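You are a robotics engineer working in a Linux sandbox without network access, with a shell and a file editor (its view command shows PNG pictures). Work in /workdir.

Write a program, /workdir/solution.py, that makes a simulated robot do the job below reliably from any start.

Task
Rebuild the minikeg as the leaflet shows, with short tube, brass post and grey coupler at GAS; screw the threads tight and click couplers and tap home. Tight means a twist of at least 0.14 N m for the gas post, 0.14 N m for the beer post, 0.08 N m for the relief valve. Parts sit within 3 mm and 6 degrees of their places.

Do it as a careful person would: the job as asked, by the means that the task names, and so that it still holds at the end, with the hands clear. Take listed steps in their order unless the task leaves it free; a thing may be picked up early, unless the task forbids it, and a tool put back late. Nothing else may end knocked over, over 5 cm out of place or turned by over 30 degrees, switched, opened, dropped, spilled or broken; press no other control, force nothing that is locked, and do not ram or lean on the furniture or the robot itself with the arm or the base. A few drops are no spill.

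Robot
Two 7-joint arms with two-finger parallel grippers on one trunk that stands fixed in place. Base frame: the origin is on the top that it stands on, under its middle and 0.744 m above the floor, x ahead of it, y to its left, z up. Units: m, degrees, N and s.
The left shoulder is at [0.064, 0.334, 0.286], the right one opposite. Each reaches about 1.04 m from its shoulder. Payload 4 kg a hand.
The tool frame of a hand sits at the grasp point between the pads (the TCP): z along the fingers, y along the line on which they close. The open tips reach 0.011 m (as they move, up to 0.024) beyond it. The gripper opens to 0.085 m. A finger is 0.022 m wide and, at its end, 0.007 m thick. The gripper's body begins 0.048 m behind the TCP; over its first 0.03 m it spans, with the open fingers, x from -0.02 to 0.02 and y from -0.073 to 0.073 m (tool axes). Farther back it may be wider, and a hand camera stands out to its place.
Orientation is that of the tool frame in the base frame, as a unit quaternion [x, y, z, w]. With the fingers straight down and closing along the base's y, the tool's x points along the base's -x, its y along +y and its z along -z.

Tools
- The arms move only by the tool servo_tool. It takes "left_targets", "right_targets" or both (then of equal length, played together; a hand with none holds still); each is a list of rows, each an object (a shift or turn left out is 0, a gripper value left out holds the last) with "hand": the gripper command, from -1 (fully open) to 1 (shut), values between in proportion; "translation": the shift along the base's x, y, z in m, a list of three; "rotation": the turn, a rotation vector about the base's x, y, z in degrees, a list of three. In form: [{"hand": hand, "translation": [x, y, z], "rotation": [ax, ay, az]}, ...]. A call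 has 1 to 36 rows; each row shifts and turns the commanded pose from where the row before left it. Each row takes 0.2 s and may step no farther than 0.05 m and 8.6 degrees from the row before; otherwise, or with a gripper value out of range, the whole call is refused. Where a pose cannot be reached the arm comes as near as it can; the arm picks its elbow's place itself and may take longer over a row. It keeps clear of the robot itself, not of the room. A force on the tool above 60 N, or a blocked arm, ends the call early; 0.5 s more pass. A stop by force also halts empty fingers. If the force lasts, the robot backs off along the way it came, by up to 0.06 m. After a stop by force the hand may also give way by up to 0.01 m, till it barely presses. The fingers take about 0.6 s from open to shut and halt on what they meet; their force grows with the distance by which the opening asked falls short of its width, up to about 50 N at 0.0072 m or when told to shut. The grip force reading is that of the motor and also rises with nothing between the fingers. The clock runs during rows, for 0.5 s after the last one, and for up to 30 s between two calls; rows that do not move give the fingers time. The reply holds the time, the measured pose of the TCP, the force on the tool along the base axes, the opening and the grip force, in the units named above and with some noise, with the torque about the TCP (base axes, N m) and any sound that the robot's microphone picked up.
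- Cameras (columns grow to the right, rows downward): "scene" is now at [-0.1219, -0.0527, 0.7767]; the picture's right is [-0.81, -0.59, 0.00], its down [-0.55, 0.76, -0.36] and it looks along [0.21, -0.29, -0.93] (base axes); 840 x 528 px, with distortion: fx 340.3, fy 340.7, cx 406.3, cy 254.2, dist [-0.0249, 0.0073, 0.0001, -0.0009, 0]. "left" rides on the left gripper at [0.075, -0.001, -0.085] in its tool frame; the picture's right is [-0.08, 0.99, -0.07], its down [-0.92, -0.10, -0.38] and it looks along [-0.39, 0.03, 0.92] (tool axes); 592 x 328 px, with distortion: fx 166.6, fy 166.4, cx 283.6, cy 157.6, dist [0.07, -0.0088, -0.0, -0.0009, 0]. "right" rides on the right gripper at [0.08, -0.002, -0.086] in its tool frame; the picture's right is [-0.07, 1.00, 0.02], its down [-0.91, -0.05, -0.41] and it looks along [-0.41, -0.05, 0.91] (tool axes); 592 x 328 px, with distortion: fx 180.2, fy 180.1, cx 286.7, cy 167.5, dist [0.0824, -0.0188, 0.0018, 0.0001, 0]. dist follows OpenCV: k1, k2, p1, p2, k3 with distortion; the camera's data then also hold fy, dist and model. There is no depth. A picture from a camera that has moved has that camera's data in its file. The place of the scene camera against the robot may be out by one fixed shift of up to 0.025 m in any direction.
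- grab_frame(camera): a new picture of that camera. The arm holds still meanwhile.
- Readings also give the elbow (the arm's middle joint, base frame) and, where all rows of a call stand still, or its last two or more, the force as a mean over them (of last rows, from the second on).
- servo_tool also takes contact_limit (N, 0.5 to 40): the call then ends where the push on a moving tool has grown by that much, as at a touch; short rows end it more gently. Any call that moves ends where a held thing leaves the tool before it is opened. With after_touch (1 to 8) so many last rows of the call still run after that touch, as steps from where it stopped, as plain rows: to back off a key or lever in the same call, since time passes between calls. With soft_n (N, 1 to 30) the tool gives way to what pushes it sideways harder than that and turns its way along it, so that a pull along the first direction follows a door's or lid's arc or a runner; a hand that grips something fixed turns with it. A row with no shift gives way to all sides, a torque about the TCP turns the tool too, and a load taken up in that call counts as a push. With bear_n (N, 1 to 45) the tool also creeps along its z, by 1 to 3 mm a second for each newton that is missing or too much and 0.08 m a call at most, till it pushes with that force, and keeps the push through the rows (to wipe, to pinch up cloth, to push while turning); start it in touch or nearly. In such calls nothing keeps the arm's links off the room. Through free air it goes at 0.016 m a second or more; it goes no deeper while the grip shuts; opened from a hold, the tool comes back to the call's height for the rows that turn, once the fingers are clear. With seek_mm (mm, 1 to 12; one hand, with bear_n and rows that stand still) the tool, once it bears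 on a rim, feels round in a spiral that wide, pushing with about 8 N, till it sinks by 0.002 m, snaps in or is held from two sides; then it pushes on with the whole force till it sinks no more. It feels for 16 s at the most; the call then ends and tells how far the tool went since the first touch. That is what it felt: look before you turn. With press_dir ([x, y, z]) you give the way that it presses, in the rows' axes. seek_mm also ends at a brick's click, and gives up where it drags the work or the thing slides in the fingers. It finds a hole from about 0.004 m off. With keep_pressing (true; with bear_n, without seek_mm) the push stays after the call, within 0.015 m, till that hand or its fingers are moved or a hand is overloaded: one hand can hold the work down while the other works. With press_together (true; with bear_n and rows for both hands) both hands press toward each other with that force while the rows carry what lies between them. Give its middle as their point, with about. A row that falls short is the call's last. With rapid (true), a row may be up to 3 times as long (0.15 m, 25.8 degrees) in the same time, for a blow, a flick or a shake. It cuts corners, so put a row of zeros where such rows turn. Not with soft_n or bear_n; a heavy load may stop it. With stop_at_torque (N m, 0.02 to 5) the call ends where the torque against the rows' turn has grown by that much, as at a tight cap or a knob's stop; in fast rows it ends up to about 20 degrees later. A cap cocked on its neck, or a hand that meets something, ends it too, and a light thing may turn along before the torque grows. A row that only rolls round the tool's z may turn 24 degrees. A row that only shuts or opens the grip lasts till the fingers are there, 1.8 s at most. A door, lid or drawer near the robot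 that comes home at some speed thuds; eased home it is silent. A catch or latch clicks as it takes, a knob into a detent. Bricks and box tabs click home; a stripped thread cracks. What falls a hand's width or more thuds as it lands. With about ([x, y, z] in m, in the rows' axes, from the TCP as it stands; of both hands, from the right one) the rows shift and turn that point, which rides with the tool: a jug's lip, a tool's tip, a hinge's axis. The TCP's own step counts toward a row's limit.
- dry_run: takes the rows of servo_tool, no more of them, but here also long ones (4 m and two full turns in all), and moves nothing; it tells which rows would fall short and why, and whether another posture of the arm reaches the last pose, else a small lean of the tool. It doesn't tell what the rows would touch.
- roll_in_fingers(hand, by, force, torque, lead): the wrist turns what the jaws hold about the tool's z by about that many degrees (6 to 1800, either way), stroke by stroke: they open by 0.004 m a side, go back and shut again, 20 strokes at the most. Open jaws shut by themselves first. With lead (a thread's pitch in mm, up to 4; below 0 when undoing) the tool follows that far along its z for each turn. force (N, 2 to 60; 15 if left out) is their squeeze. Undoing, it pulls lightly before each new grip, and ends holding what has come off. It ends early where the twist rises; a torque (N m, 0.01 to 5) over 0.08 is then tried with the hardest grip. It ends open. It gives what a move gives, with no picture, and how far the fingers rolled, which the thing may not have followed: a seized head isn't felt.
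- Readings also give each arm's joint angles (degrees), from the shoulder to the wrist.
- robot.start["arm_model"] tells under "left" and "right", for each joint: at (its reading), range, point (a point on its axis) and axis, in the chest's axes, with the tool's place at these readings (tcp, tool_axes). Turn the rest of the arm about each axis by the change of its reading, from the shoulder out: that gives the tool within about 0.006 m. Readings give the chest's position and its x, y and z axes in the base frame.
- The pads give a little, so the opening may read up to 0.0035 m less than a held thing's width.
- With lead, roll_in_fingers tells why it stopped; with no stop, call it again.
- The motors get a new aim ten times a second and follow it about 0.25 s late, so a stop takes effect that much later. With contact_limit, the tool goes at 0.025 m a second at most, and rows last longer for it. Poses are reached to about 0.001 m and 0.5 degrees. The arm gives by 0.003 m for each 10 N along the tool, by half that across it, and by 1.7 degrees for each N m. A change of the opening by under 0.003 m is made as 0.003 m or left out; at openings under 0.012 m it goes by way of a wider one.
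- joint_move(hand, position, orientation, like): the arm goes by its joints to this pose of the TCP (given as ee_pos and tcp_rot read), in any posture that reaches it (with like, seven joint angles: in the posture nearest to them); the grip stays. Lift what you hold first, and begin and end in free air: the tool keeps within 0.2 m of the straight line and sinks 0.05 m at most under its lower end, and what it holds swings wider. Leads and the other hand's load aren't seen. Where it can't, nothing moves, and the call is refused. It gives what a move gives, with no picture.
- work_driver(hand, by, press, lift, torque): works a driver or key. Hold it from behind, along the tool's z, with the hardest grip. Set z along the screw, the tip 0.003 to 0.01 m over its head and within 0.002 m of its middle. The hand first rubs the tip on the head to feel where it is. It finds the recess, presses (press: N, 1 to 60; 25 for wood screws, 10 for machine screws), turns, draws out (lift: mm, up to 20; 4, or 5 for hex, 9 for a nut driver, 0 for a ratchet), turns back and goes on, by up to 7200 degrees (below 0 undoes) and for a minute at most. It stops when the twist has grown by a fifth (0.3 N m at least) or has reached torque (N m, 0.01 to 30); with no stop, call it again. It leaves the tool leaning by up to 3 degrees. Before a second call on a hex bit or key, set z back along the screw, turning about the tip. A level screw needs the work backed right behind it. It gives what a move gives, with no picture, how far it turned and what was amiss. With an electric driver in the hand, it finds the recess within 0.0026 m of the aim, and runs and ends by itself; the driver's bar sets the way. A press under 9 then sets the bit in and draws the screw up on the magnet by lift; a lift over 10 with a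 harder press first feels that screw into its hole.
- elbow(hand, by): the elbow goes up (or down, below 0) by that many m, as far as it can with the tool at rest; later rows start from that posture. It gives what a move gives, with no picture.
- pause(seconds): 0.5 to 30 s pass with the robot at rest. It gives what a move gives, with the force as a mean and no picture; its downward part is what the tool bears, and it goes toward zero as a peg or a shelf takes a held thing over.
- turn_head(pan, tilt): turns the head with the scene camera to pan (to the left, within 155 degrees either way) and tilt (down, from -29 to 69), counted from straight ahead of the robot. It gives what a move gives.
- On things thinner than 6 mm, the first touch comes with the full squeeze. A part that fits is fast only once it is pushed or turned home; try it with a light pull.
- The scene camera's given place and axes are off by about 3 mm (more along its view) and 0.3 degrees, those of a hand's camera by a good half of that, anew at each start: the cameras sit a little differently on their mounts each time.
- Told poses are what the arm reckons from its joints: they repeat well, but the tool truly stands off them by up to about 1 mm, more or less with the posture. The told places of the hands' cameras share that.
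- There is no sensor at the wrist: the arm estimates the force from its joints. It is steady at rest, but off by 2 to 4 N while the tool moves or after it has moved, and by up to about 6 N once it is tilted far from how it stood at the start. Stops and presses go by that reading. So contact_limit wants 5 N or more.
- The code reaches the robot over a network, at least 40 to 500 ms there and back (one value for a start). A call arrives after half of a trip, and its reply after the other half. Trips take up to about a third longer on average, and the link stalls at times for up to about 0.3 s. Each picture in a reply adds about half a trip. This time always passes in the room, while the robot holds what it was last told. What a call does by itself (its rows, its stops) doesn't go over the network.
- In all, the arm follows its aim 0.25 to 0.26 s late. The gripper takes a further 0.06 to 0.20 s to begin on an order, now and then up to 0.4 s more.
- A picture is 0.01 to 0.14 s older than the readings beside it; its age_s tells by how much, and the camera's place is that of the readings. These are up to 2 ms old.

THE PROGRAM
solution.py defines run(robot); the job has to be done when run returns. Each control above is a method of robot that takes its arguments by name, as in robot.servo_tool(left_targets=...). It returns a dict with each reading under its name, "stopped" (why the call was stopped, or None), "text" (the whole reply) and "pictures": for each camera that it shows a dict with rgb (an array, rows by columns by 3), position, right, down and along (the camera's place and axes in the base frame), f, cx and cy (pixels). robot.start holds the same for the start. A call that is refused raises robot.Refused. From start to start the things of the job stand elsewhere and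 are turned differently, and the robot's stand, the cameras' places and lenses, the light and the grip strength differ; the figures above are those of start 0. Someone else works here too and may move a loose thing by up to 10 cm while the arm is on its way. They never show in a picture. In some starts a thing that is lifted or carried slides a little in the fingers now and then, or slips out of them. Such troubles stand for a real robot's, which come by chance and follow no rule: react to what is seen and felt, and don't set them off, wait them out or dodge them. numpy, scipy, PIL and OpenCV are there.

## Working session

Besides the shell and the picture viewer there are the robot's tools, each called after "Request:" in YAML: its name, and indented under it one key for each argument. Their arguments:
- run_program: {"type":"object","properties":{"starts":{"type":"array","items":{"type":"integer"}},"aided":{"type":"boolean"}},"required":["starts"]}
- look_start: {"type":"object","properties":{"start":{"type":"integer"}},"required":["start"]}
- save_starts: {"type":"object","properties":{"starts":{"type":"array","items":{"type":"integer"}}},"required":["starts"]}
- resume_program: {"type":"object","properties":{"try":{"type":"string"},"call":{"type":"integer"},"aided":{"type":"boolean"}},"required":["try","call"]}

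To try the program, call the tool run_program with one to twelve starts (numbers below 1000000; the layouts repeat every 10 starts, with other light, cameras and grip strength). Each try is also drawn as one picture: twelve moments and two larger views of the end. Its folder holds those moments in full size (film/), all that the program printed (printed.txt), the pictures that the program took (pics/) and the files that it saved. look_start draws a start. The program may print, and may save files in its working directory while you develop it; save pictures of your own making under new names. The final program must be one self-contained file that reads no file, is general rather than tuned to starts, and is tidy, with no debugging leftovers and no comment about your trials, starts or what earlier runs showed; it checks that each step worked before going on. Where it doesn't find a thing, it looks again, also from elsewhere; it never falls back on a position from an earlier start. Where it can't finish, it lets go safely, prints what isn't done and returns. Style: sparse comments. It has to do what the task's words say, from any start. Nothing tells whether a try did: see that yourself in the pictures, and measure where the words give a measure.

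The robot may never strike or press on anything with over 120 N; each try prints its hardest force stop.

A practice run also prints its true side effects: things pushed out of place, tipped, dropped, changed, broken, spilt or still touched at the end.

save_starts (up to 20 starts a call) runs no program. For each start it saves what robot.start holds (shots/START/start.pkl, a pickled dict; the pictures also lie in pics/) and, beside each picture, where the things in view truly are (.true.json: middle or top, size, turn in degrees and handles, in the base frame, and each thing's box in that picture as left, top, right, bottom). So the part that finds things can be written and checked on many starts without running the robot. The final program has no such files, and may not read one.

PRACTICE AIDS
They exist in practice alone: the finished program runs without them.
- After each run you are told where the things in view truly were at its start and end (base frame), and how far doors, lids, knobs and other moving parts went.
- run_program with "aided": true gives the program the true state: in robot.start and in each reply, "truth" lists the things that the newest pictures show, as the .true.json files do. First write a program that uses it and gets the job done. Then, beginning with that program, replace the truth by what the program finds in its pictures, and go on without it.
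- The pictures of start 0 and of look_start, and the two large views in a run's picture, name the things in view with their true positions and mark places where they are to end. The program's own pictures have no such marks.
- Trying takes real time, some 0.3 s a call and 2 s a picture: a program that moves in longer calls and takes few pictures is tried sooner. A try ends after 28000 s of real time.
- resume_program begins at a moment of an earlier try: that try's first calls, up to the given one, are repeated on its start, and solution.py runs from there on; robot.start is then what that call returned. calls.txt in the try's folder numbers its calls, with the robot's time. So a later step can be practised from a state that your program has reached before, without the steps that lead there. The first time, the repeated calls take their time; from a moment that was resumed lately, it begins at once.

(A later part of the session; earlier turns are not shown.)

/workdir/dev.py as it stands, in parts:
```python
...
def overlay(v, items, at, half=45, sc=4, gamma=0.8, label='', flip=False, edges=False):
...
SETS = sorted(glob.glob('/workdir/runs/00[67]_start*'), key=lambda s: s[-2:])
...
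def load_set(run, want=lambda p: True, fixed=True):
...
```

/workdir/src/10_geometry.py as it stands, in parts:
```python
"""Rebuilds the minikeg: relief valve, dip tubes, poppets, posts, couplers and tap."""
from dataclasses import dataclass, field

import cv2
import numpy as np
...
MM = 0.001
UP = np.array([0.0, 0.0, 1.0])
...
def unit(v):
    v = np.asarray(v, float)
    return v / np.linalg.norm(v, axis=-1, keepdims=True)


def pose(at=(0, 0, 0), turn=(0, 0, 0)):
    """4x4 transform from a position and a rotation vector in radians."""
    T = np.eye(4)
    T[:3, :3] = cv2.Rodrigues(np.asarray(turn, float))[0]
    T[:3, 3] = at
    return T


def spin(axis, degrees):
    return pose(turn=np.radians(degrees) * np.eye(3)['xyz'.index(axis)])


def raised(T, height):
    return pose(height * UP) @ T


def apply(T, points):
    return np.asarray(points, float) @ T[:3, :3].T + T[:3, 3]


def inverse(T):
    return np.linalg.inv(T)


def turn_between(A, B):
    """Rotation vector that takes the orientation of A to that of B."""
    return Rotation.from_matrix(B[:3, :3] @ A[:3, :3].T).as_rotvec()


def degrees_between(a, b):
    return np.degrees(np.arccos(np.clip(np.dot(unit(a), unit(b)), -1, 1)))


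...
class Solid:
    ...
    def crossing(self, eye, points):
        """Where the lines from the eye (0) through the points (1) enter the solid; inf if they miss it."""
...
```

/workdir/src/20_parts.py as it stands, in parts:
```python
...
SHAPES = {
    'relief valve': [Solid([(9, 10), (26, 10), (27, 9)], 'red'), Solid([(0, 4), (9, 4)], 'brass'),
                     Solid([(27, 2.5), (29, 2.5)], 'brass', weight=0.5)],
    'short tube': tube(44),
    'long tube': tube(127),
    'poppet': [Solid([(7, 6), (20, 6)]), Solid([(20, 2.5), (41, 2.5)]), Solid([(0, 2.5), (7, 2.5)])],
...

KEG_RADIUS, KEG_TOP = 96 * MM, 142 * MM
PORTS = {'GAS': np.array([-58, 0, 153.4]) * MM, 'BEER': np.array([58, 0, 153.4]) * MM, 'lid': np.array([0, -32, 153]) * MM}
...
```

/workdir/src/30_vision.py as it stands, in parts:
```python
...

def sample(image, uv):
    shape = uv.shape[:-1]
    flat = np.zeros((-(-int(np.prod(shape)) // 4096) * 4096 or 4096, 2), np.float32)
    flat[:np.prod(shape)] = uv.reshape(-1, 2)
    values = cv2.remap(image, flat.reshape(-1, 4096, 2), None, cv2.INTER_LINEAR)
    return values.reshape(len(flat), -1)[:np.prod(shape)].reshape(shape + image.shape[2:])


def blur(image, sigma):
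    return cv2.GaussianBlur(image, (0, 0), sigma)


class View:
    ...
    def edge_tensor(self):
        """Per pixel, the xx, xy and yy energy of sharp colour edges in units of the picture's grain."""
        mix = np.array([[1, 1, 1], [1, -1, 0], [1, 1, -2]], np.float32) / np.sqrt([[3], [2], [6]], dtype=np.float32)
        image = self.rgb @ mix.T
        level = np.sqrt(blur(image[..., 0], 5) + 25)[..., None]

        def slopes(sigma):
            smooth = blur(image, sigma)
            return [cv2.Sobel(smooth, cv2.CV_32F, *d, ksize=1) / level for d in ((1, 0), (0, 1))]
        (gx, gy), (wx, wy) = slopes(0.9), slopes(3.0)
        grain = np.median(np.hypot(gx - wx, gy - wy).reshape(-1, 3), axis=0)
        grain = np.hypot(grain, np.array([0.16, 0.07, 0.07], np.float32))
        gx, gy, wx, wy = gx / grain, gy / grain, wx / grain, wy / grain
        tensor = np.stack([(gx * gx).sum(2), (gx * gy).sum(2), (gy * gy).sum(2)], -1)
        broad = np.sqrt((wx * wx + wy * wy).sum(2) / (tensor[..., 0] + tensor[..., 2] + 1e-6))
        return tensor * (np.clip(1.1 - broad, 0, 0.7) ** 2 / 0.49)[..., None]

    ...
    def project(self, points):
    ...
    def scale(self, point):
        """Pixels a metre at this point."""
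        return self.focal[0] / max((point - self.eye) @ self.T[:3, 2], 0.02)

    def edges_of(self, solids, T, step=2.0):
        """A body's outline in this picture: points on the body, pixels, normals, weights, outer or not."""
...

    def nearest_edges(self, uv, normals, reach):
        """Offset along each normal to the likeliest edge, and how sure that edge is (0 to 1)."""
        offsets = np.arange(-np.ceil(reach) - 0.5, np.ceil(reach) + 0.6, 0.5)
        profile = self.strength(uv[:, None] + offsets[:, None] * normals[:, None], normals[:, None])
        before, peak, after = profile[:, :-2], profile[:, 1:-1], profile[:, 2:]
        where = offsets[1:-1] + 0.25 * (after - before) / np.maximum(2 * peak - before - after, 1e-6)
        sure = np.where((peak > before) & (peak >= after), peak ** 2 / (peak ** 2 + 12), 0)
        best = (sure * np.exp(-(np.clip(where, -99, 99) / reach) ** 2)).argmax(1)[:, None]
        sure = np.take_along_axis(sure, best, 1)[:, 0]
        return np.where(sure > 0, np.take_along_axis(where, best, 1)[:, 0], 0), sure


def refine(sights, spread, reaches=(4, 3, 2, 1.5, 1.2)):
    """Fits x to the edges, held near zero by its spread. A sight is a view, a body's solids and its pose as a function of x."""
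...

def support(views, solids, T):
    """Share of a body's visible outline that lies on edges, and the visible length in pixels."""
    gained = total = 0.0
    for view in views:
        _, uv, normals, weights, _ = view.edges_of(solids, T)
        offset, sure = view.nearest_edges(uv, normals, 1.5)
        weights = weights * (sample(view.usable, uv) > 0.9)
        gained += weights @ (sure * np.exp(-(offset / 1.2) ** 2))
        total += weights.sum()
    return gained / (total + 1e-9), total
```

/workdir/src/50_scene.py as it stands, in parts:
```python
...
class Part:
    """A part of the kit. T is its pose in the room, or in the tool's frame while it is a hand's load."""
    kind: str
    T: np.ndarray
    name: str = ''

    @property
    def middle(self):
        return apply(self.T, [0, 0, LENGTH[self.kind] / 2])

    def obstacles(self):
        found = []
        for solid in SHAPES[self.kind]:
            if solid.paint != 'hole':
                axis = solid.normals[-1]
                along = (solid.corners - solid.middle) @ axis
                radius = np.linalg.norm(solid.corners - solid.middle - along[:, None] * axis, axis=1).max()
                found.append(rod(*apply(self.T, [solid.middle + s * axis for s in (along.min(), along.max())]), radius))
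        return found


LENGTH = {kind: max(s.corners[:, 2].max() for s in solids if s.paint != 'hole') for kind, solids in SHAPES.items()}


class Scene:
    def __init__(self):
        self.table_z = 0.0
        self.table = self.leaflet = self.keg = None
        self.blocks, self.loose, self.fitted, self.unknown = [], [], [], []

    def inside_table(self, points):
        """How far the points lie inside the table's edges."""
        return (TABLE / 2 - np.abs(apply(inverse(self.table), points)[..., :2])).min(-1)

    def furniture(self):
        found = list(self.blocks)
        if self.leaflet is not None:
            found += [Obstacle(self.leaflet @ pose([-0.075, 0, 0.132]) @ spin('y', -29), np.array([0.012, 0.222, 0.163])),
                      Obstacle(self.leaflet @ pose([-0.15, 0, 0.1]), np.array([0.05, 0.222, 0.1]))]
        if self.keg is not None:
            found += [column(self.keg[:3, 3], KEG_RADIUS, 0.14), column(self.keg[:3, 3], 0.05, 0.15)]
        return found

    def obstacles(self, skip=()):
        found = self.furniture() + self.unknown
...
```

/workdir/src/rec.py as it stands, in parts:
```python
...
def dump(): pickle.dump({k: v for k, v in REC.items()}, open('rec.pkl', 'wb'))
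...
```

View /workdir/v/a.png

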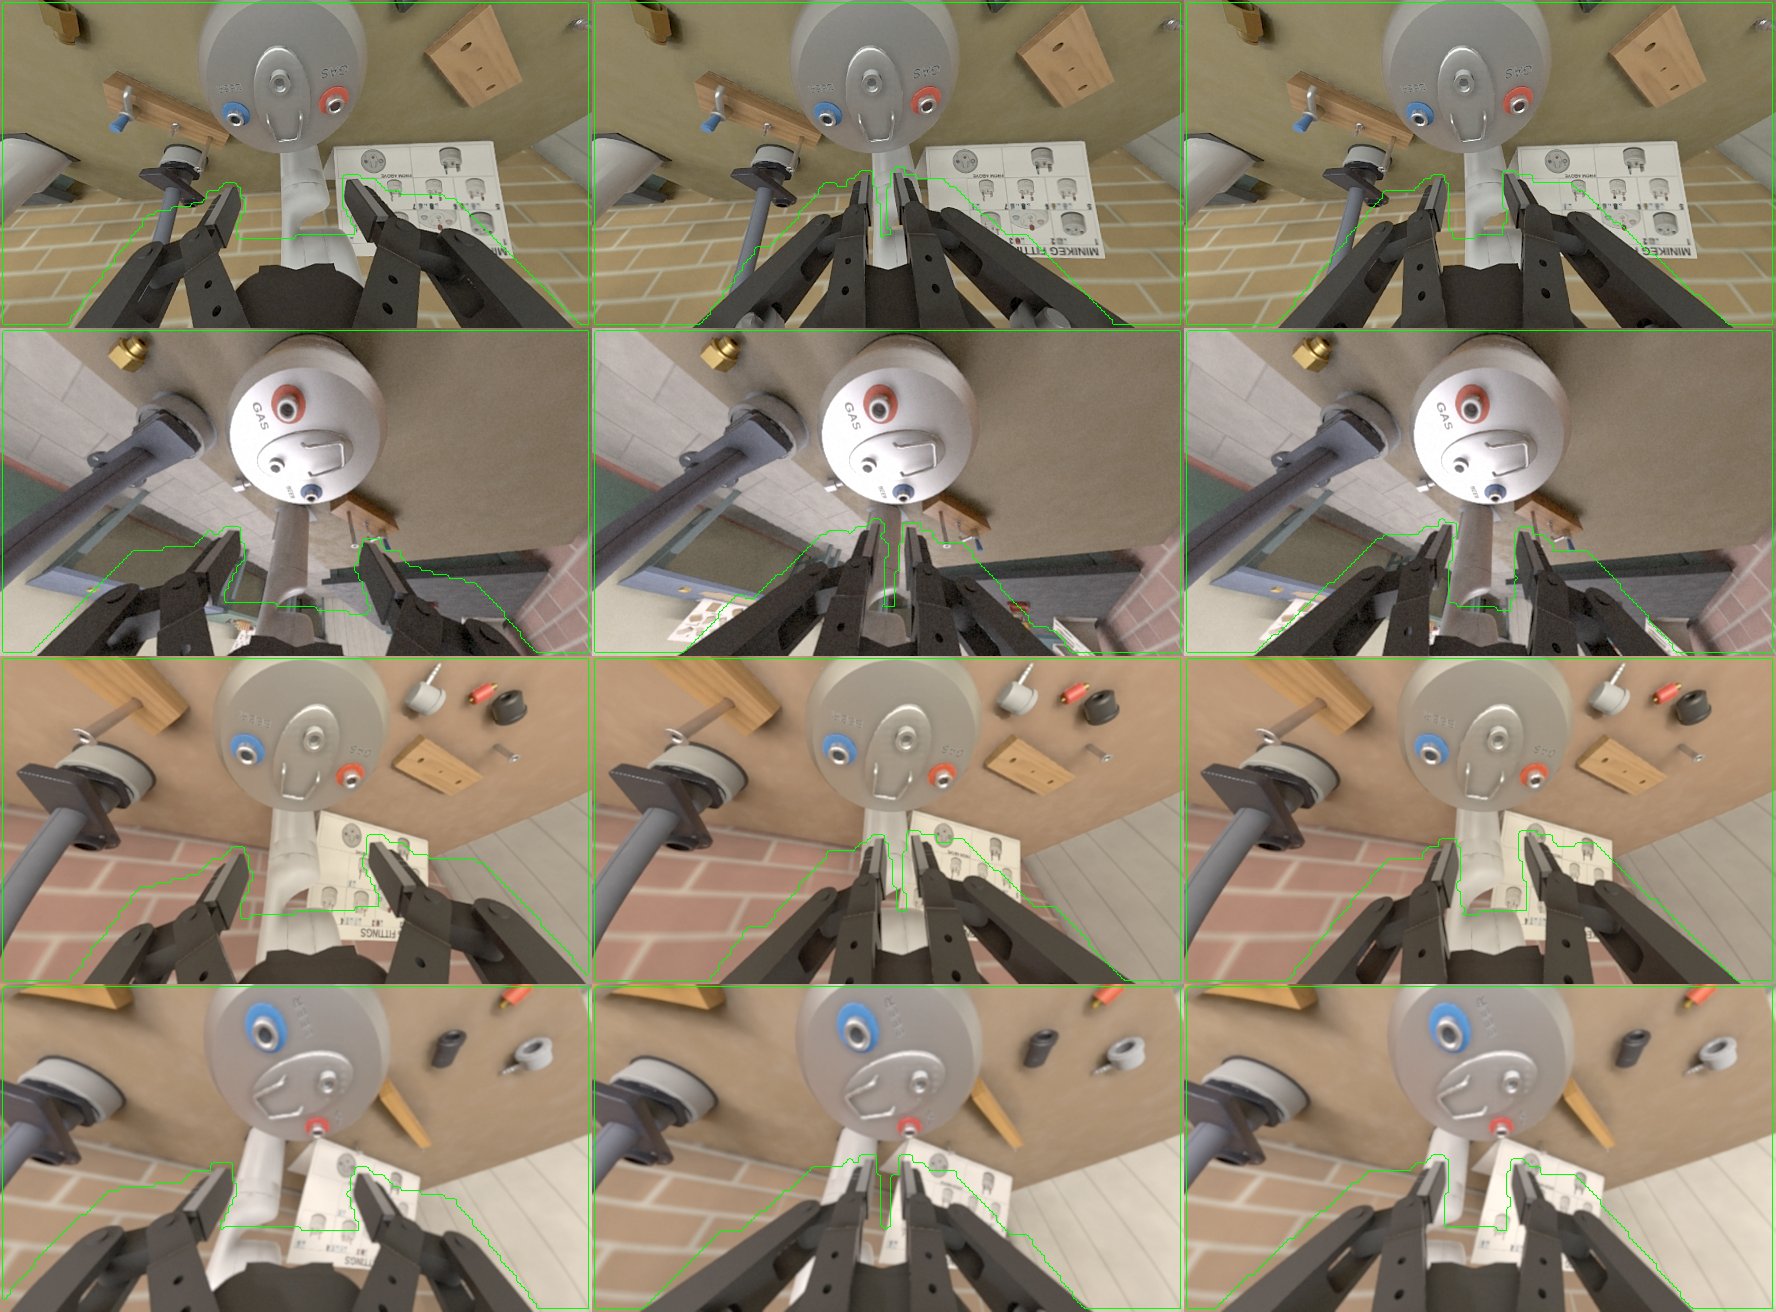

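```bash
cd /workdir && python3 - <<'E'
s=open('src/30_vision.py').read()
s=s.replace('''    def nearest_edges(self''','''    @cached_property
    def evidence(self):
        """For each of BINS directions of the normal, how much each pixel speaks for an edge (below zero: against)."""
        grid = np.stack(np.meshgrid(*map(np.arange, self.size)), -1).astype(np.float32)
        xx, xy, yy = np.moveaxis(self.tensor, -1, 0)
        maps = []
        for angle in np.arange(BINS) * np.pi / BINS:
            energy = np.maximum((xx - yy) * np.cos(2 * angle) + 2 * xy * np.sin(2 * angle), 0).astype(np.float32)
            normal = np.float32([np.cos(angle), np.sin(angle)])
            beside = np.maximum(*(cv2.remap(energy, grid + s * normal, None, cv2.INTER_LINEAR) for s in (-1, 1)))
            ridge = (energy >= beside) * energy / (energy + 12)
            maps.append(np.minimum(3.2 * blur(ridge, 1.2), 1) - 1.2 * blur(ridge, 5) - 0.2)
        return np.array(maps)

    def votes(self, uv, normals):
        """The evidence for edges at these pixels."""
        u, v = np.moveaxis(np.clip(np.round(uv), 0, self.size - 1).astype(int), -1, 0)
        direction = np.round(np.arctan2(normals[..., 1], normals[..., 0]) * BINS / np.pi).astype(int) % BINS
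        return self.evidence[direction, v, u] * self.usable[v, u]

    def nearest_edges(self''')
s=s.replace('''def sample(image''','''BINS = 12


def sample(image''')
a=s.index('def support(')
s=s[:a]+'''def support(views, solids, T):
    """Share of a body's visible outline that lies on edges, and the visible length in pixels."""
    gained = total = 0.0
    for view in views:
        _, uv, normals, weights, _ = view.edges_of(solids, T)
        offset, sure = view.nearest_edges(uv, normals, 1.5)
        weights = weights * (sample(view.usable, uv) > 0.9)
        gained += weights @ (sure * np.exp(-(offset / 1.2) ** 2))
        total += weights.sum()
    return gained / (total + 1e-9), total


def best_shift(views, solids, T, shifts):
    """The best of some small shifts of a body, with its vote."""
    total = np.zeros(len(shifts))
    for view in views:
        middle = apply(T, solids[0].middle)
        _, uv, normals, weights, _ = view.edges_of(solids, T, 3.0)
        moved = view.project(middle + shifts) - view.project(middle)
        total += view.votes(uv + moved[:, None], normals) @ weights
    return total.max(), pose(shifts[total.argmax()]) @ T


def disc(radius, step):
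    """Level shifts that fill a circle."""
    line = np.arange(-(radius // step), radius // step + 1) * step
    shifts = np.stack(np.meshgrid(line, line, [0.0]), -1).reshape(-1, 3)
    return shifts[np.linalg.norm(shifts, axis=1) <= radius]


def colour(views, solids, T, paint):
    """Median colour of what the views show of a body's solids of that paint."""
    seen = [np.zeros((0, 3))]
    for view in views:
        eye = apply(inverse(T), view.eye)
        for solid in solids:
            if solid.paint == paint:
                points = solid.middle + (solid.corners - solid.middle) * np.array([0.25, 0.5, 0.75])[:, None, None]
                points = points.reshape(-1, 3)
                first = np.argmin([s.crossing(eye, points) for s in solids], axis=0) == solids.index(solid)
                uv = view.project(apply(T, points[first]))
                seen.append(sample(view.rgb, uv)[sample(view.usable, uv) > 0.9])
    seen = np.vstack(seen)
    return np.median(seen, axis=0) if len(seen) else np.full(3, 128.0)
'''
open('src/30_vision.py','w').write(s)
s=open('src/10_geometry.py').read()
s=s.replace("from dataclasses import dataclass, field\n","from dataclasses import dataclass, field\nfrom functools import cached_property\n")
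open('src/10_geometry.py','w').write(s)
s=open('src/20_parts.py').read()
s=s.replace('''KEG_RADIUS, KEG_TOP''','''LENGTH = {kind: max(s.corners[:, 2].max() for s in solids if s.paint != 'hole') for kind, solids in SHAPES.items()}

# How a part can rest: its tilt, its roll about its own axis, and the turn after which it looks the same.
RESTS = {
    'relief valve': [(90, 0, 360), (0, 0, 0), (180, 0, 0)],
    'short tube': [(0, 0, 0), (84.6, 0, 360), (180, 0, 0)],
    'long tube': [(88.2, 0, 360), (0, 0, 0)],
    'poppet': [(0, 0, 0), (90, 0, 360)],
    'gas post': [(90, 0, 360), (0, 0, 60), (180, 0, 60)],
    'beer post': [(90, 0, 360), (0, 0, 60), (180, 0, 60)],
    'gas coupler': [(93.5, 73, 360), (93.5, -73, 360), (0, 0, 360), (180, 0, 360)],
    'beer coupler': [(93.9, 0, 360), (0, 0, 0), (180, 0, 0)],
    'tap': [(90, 82, 360), (90, -82, 360), (0, 0, 360)],
}


def resting(kind, tilt, roll):
    """Pose of a part that rests on z = 0 with its middle over the origin."""
    T = spin('y', tilt) @ spin('z', roll) @ pose([0, 0, -LENGTH[kind] / 2])
    return raised(T, -min(apply(T, s.corners)[:, 2].min() for s in SHAPES[kind] if s.paint != 'hole'))


KEG_RADIUS, KEG_TOP''')
open('src/20_parts.py','w').write(s)
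s=open('src/50_scene.py').read()
s=s.replace('''LENGTH = {kind: max(s.corners[:, 2].max() for s in solids if s.paint != 'hole') for kind, solids in SHAPES.items()}


''','')
open('src/50_scene.py','w').write(s)
E
cat > src/55_match.py <<'E'


# ---------------------------------------------------------------- telling parts from pictures

def polish(views, part, shift=2 * MM):
    """The part with its pose fitted to the edges, and with the evidence for it."""
    about, solids = pose(part.middle), SHAPES[part.kind]
    lying = abs(part.T[2, 2]) < 0.7
    start = inverse(about) @ part.T

    def place(x):
        return about @ pose(x[:3]) @ spin('z', x[3]) @ start @ spin('z', x[4])
    spread = [shift, shift, 0.5 * MM, 6, 6 if lying and part.kind in ('gas coupler', 'tap') else 0.01]
    T = place(refine([(view, solids, place) for view in views], spread, (3, 2, 1.5, 1.2)))
    share, length = support(views, solids, T)
    return Part(part.kind, T, share, length * (share - 0.3))


def recognise(views, kinds, spot, radius):
    """Parts that may rest near a spot on a level top, likeliest first."""
    shifts = disc(radius, 1.8 / max(view.scale(spot) for view in views))
    guesses = []
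    for kind in kinds:
        for tilt, roll, period in RESTS[kind]:
            step = 6 if kind == 'long tube' else 12
            tries = [best_shift(views, SHAPES[kind], pose(spot) @ spin('z', yaw) @ resting(kind, tilt, roll), shifts)
                     for yaw in range(0, max(period, 1), step)]
            tries.sort(key=lambda t: -t[0])
            unlike = [t for t in tries if np.linalg.norm(turn_between(t[1], tries[0][1])) > 0.6]
            guesses += [(vote, Part(kind, T)) for vote, T in tries[:1] + unlike[:1]]
    guesses.sort(key=lambda g: -g[0])
    return sorted((polish(views, part) for _, part in guesses[:8]), key=lambda part: -part.evidence)
E
python3 - <<'E'
s=open('/workdir/src/50_scene.py').read()
s=s.replace("    name: str = ''\n","    share: float = 0.0\n    evidence: float = 0.0\n")
open('/workdir/src/50_scene.py','w').write(s)
E
cat >> dev.py <<'E'
KIND = {'short dip tube': 'short tube', 'long dip tube': 'long tube', 'keg tap': 'tap'}
np.set_printoptions(precision=2, suppress=True, linewidth=170)
def closeups(run):
    V, truth = load_set(run, lambda p: '[' in p['tag'])
    z = [t for t in truth if t['name'] == 'party minikeg'][0]['foot_top_z'][0]
    for t in truth:
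        W = [v for v in V if v.tag == t['name'] + str(t['centre'])]
        if W: yield KIND.get(t['name'], t['name']), t, W, z
E
cat > t7.py <<'E'
from dev import *
import time
L=[];out=[]
rng=np.random.default_rng(0)
for run in [SETS[int(a)] for a in sys.argv[1:]]:
    for kind,t,W,z in closeups(run):
        c=np.array(t['centre']); inblock=t['tilt']<10 and t['foot_top_z'][0]>z+.002
        t0=time.time()
        spot=np.array([*(c[:2]+rng.uniform(-.008,.008,2)),t['foot_top_z'][0] if inblock else z])
        if inblock: continue
        G=recognise(W,[k for k in SHAPES if k!='gas post'],spot,.02); g=G[0]
        oth=[h for h in G if h.kind!=g.kind or degrees_between(h.T[:3,2],g.T[:3,2])>30]
        print(run[-2:],f'{kind:13s} -> {g.kind:13s} share {g.share:.2f} ev {g.evidence:4.0f} off',(g.middle-c)*1000,'tilt %.0f/%d'%(degrees_between(g.T[:3,2],UP),t['tilt']),'next',[(h.kind,round(h.share,2),round(h.evidence)) for h in oth[:2]],colour(W,SHAPES[g.kind],g.T,SHAPES[g.kind][0].paint).round(),'%.1fs'%(time.time()-t0))
        L+=[overlay(v,[(SHAPES[g.kind],g.T)],c,40,2.2,.8,g.kind,flip=True) for v in W]; out.append((run,kind,g))
cv2.imwrite('v/a.png',grid(L,7))
E
OMP_NUM_THREADS=1 python3 t7.py 0 3 9
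```

```text
20 short tube    -> short tube    share 0.66 ev  100 off [-0.25  0.12 -0.15] tilt 0/0 next [('poppet', np.float64(0.29), -2), ('relief valve', np.float64(0.28), -7)] [98. 97. 92.] 2.2s
20 poppet        -> poppet        share 0.54 ev   43 off [ 0.12  0.28 -0.56] tilt 0/0 next [('short tube', np.float64(0.32), 5), ('short tube', np.float64(0.29), -4)] [83. 73. 60.] 2.0s
20 gas post      -> beer post     share 0.69 ev  208 off [-0.13  0.29  0.21] tilt 90/90 next [('beer coupler', np.float64(0.27), -17), ('beer coupler', np.float64(0.26), -18)] [61. 42. 16.] 2.2s
20 gas coupler   -> gas coupler   share 0.66 ev  205 off [8.31 5.12 2.06] tilt 94/93 next [('beer coupler', np.float64(0.69), 203), ('beer coupler', np.float64(0.44), 76)] [143. 147. 143.] 2.1s
20 beer post     -> beer post     share 0.62 ev  185 off [ 0.62 -0.37  0.05] tilt 90/90 next [('beer post', np.float64(0.35), 25), ('short tube', np.float64(0.31), 4)] [82. 78. 72.] 2.1s
20 beer coupler  -> beer coupler  share 0.62 ev  148 off [ 0.12 -0.36 -0.45] tilt 94/94 next [('gas coupler', np.float64(0.54), 129), ('gas coupler', np.float64(0.51), 115)] [42. 42. 40.] 2.2s
20 relief valve  -> relief valve  share 0.72 ev  108 off [ 0.33 -1.33  0.28] tilt 90/90 next [('relief valve', np.float64(0.59), 74), ('poppet', np.float64(0.3), -1)] [151.  51.  37.] 2.2s
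23 short tube    -> short tube    share 0.56 ev   52 off [ 1.52  1.45 -0.28] tilt 0/0 next [('relief valve', np.float64(0.28), -4), ('relief valve', np.float64(0.27), -5)] [75. 63. 59.] 1.4s
23 poppet        -> poppet        share 0.38 ev   22 off [ 1.45  2.59 -0.04] tilt 90/90 next [('short tube', np.float64(0.29), -3), ('poppet', np.float64(0.28), -4)] [68. 60. 56.] 2.4s
23 gas post      -> beer post     share 0.61 ev  132 off [-0.24  1.81 -0.18] tilt 90/90 next [('beer coupler', np.float64(0.31), 5), ('relief valve', np.float64(0.31), 3)] [65. 45. 18.] 2.2s
23 gas coupler   -> beer coupler  share 0.57 ev  108 off [-5.7   7.63  1.87] tilt 94/93 next [('gas coupler', np.float64(0.5), 89), ('gas coupler', np.float64(0.48), 89)] [122. 118. 121.] 2.0s
23 beer post     -> beer post     share 0.58 ev  188 off [-0.51 -0.01 -0.1 ] tilt 90/90 next [('beer post', np.float64(0.37), 46), ('short tube', np.float64(0.33), 9)] [84. 79. 74.] 2.7s
23 beer coupler  -> beer coupler  share 0.61 ev  131 off [-0.17 -0.14 -0.55] tilt 94/94 next [('gas coupler', np.float64(0.52), 101), ('gas coupler', np.float64(0.49), 92)] [26. 25. 24.] 1.8s
23 relief valve  -> relief valve  share 0.61 ev   87 off [ 0.17  1.19 -0.42] tilt 90/90 next [('relief valve', np.float64(0.47), 46), ('poppet', np.float64(0.28), -4)] [119.  35.  25.] 2.1s
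29 poppet        -> poppet        share 0.35 ev    9 off [-0.61 -1.3  -0.35] tilt 0/0 next [('short tube', np.float64(0.23), -18), ('poppet', np.float64(0.19), -28)] [94. 75. 63.] 2.5s
29 gas post      -> beer post     share 0.52 ev  158 off [-0.43 -0.91 -0.04] tilt 90/90 next [('beer post', np.float64(0.42), 85), ('relief valve', np.float64(0.32), 8)] [112.  81.  26.] 4.4s
29 gas coupler   -> gas coupler   share 0.60 ev  172 off [ 9.49 -1.01  2.85] tilt 94/93 next [('beer coupler', np.float64(0.63), 166), ('beer coupler', np.float64(0.28), -11)] [166. 162. 158.] 2.5s
29 beer post     -> beer post     share 0.43 ev   92 off [-0.21 -0.    0.62] tilt 90/90 next [('poppet', np.float64(0.34), 15), ('relief valve', np.float64(0.33), 11)] [118. 115. 105.] 4.3s
29 beer coupler  -> beer coupler  share 0.57 ev  152 off [-0.8  -0.01 -0.88] tilt 94/94 next [('gas coupler', np.float64(0.48), 117), ('gas coupler', np.float64(0.47), 113)] [42. 38. 37.] 2.6s
29 relief valve  -> relief valve  share 0.60 ev   91 off [-1.49 -0.63  0.1 ] tilt 90/90 next [('relief valve', np.float64(0.59), 90), ('relief valve', np.float64(0.35), 15)] [201.  64.  33.] 3.0s
29 short tube    -> short tube    share 0.54 ev   68 off [ 0.07  0.42 -0.12] tilt 0/0 next [('relief valve', np.float64(0.3), 0), ('relief valve', np.float64(0.28), -6)] [99. 92. 86.] 2.5s
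```

View /workdir/v/a.png

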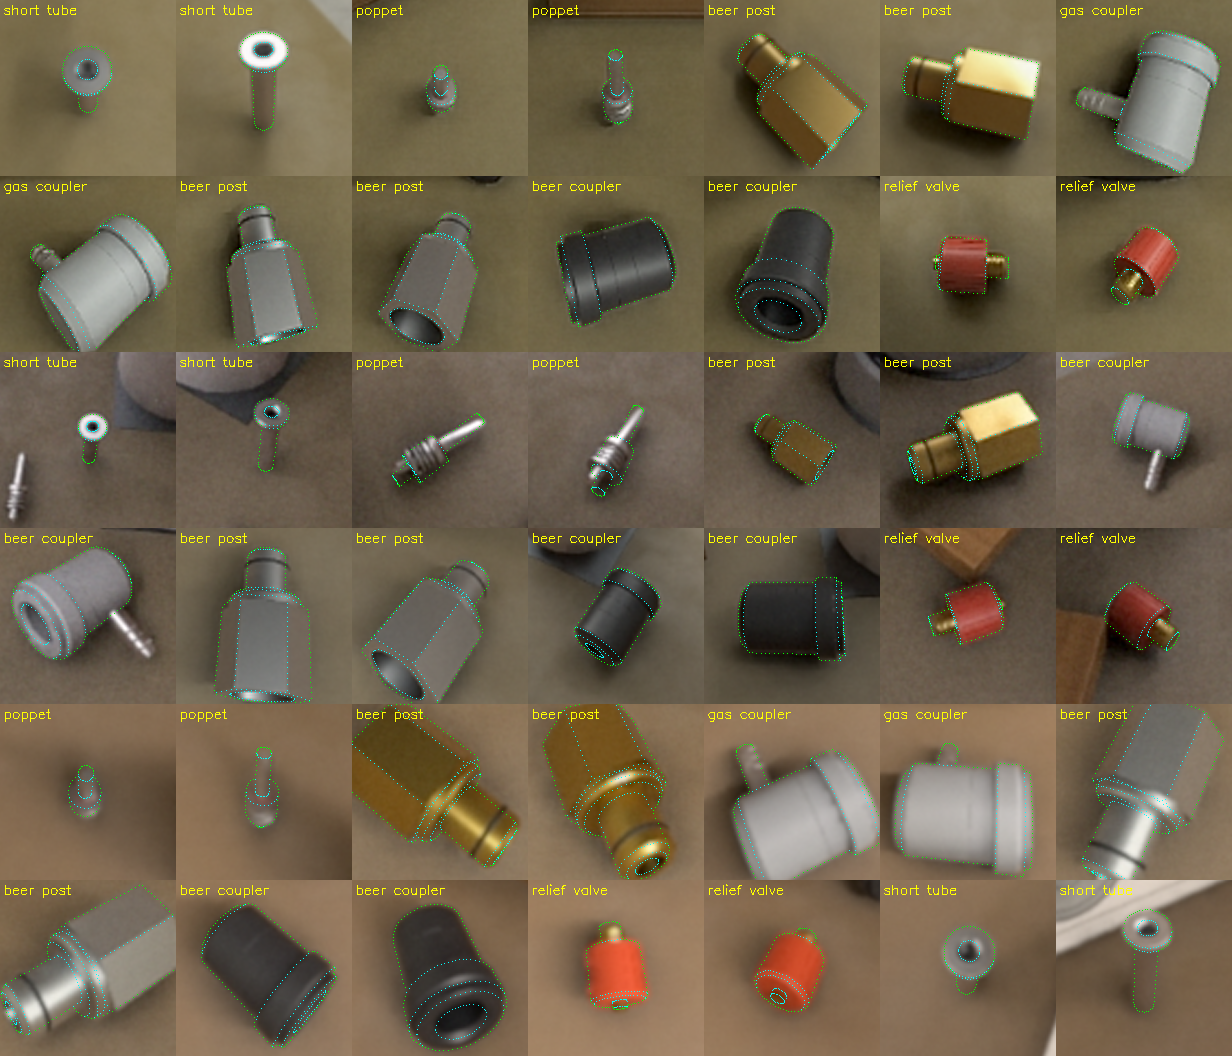

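```bash
cd /workdir && cat > t5.py <<'E'
from dev import *
L=[]
mix = np.array([[1, 1, 1], [1, -1, 0], [1, 1, -2]], np.float32) / np.sqrt([[3], [2], [6]], dtype=np.float32)
for run in SETS:
    for kind,t,W,z in closeups(run):
        if kind in('poppet',) and t['foot_top_z'][0]<z+.002 or (run[-1] in '97' and kind in('relief valve','beer post','short tube')):
            v=W[1]; c=np.array(t['centre'])
            image=v.rgb@mix.T; level=np.sqrt(blur(image[...,0],5)+25)[...,None]
            sl=lambda s:[cv2.Sobel(blur(image,s),cv2.CV_32F,*d,ksize=1)/level for d in((1,0),(0,1))]
            (gx,gy),(wx,wy)=sl(.9),sl(3.); g=np.hypot(gx-wx,gy-wy)
            print(run[-2:],v.cam,kind,np.median(g.reshape(-1,3),0)*100,np.median(g[v.usable>0],0)*100,np.percentile(g[v.usable>0],80,axis=0)*100)
            L+=[overlay(v,[],c,32,2.4,1,run[-2:],flip=True),overlay(v,[],c,32,2.4,1,flip=True,edges=True)]
cv2.imwrite('v/a.png',grid(L,8))
E
python3 t5.py
```

```text
20 right poppet [16.41  3.63  4.04] [14.04  3.43  3.67] [33.29  5.72  6.53]
21 right poppet [18.35  3.74  4.14] [16.    3.44  3.74] [36.21  5.66  6.51]
22 right poppet [24.14  5.32  5.63] [20.55  4.84  5.01] [37.26  7.71  8.22]
23 right poppet [23.53  5.69  5.91] [21.13  5.38  5.57] [36.61  8.68  9.17]
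24 right poppet [9.56 2.58 2.59] [8.42 2.38 2.37] [18.65  4.22  4.17]
25 right poppet [17.55  3.79  4.03] [15.    3.45  3.6 ] [36.38  5.9   6.56]
26 right poppet [11.06  2.28  2.48] [9.12 2.04 2.16] [32.31  3.94  4.89]
27 right short tube [20.91  5.03  5.29] [18.46  4.75  4.89] [32.1   7.64  7.91]
27 right poppet [21.37  5.    5.21] [18.94  4.69  4.78] [34.18  7.62  7.82]
27 left beer post [25.42  6.33  6.58] [22.18  5.72  5.9 ] [37.76  9.16  9.7 ]
27 right relief valve [23.5   4.94  5.27] [20.45  4.63  4.81] [46.35  7.82  8.36]
28 right poppet [16.23  3.73  3.9 ] [14.29  3.57  3.6 ] [30.34  6.05  6.05]
29 right poppet [8.55 1.98 2.15] [7.   1.76 1.89] [20.95  2.97  3.38]
29 left beer post [14.17  3.48  3.72] [12.38  3.21  3.39] [24.05  5.37  6.04]
29 right relief valve [10.3   2.16  2.32] [8.58 1.94 2.05] [26.5   3.44  3.94]
29 right short tube [9.17 2.09 2.27] [7.47 1.86 1.99] [27.33  3.21  3.61]
```

View /workdir/v/a.png

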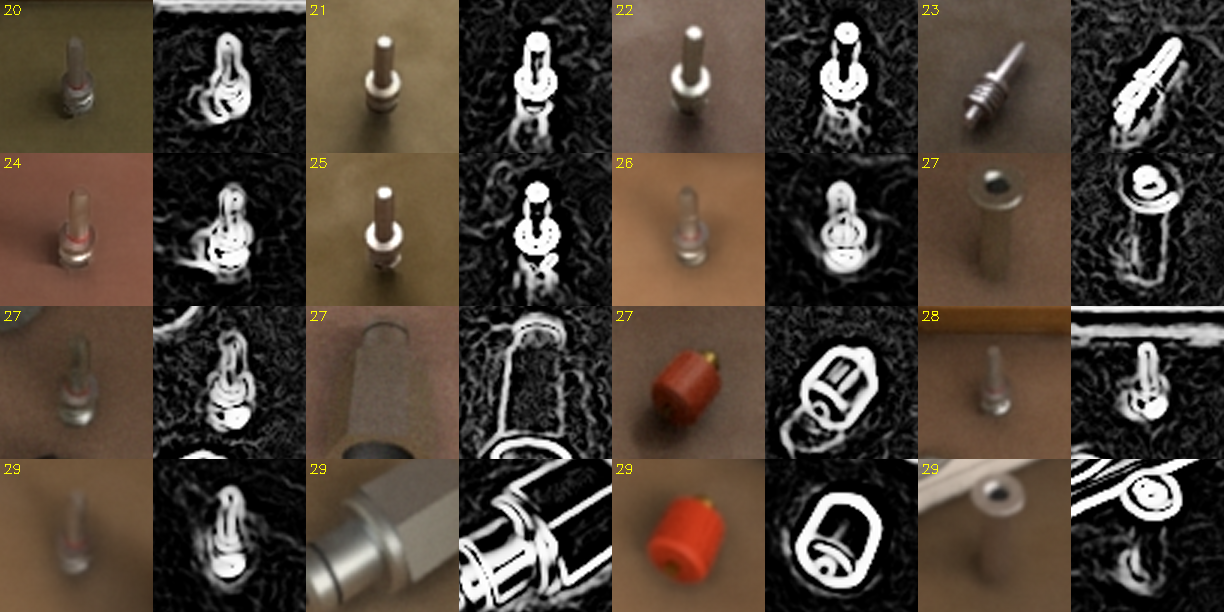

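```bash
cd /workdir && sed -i 's/np.array(\[0.16, 0.07, 0.07\], np.float32)/np.array([0.11, 0.04, 0.04], np.float32)/' src/30_vision.py && cat > t8.py <<'E'
from dev import *
out=[]
for run in SETS:
    for kind,t,W,z in closeups(run):
        c=np.array(t['centre']); inblock=t['tilt']<10 and t['foot_top_z'][0]>z+.002
        spot=np.array([*c[:2],t['foot_top_z'][0] if inblock else z])
        if kind=='tap':
            T=pose(spot)@spin('z',t['yaw']-90)@pose([-.02,0,0]); g=polish(W,Part(kind,T))
        elif inblock: g=polish(W,Part(kind,pose(spot)))
        else: g=recognise(W,[kind],spot,.014 if kind=='gas coupler' else .005)[0]
        out.append((run,kind,t,g.T,g.share))
pickle.dump(out,open('fits.pkl','wb'))
for k in SHAPES: print(k,np.array([o[4] for o in out if o[1]==k]))
E
OMP_NUM_THREADS=1 python3 t8.py; cat > t9.py <<'E'
from dev import *
F=pickle.load(open('fits.pkl','rb')); acc={}
for run in SETS:
    for kind,t,W,z in closeups(run):
        T=[o[3] for o in F if o[0]==run and o[2]['centre']==t['centre']][0]
        for v in W:
            a=T[:3,2]; mid=apply(T,[0,0,LENGTH[kind]/2]); e=unit(v.eye-mid); ang=degrees_between(a,e)
            if abs(ang-90)>(12 if kind!='poppet' else 35): continue
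            r=unit(np.cross(a,e))
            if kind=='gas coupler' and r@T[:3,0]<0: r=-r
            s,q=np.meshgrid(np.arange(-5,55,.1),np.arange(-20,40,.1)); P=T[:3,3]+(s[...,None]*a+q[...,None]*r)*MM
            uv=v.project(P); en=v.tensor[...,0]+v.tensor[...,2]
            acc.setdefault(kind.replace('beer post','gas post'),[]).append((sample(v.rgb,uv),sample(np.sqrt(en),uv)))
L=[]
for k,A in acc.items():
    im=np.mean([a[0] for a in A],0)[...,::-1]; im=(255*(im/im.max())**.8).astype(np.uint8).copy()
    for mm in range(0,55,5): cv2.line(im,((mm+5)*10,0),((mm+5)*10,12),(0,255,0),1); cv2.putText(im,str(mm),((mm+5)*10-6,24),0,.4,(0,255,0))
    for mm in range(-15,40,5): cv2.line(im,(0,(mm+20)*10),(12,(mm+20)*10),(0,255,0),1); cv2.putText(im,str(mm),(14,(mm+20)*10+4),0,.4,(0,255,0))
    for mm in range(0,55,5):
        for q in range(-15,40,5): im[(q+20)*10,(mm+5)*10]=(0,255,255)
    cv2.putText(im,f'{k} {len(A)}',(300,590),0,.6,(0,255,255)); L.append(im)
cv2.imwrite('v/a.png',grid(L,3))
E
python3 t9.py
```

```text
relief valve [0.73 0.66 0.61 0.62 0.68 0.7  0.66 0.7  0.69 0.6 ]
short tube [0.68 0.68 0.64 0.58 0.69 0.62 0.68 0.51 0.62 0.58]
long tube [0.51 0.5  0.49 0.57 0.56 0.49 0.48 0.4  0.46 0.48]
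poppet [0.6  0.71 0.6  0.65 0.5  0.57 0.39 0.57 0.5  0.69 0.58 0.64 0.61 0.61 0.47 0.58 0.56 0.64 0.43 0.61]
gas post [0.72 0.73 0.57 0.63 0.67 0.62 0.64 0.66 0.58 0.54]
beer post [0.66 0.63 0.3  0.62 0.61 0.6  0.55 0.45 0.4  0.46]
gas coupler [0.64 0.51 0.56 0.51 0.66 0.62 0.56 0.53 0.56 0.63]
beer coupler [0.63 0.71 0.68 0.63 0.64 0.66 0.66 0.6  0.6  0.59]
tap [0.46 0.53 0.41 0.4  0.5  0.46 0.48 0.46 0.5  0.48]
```

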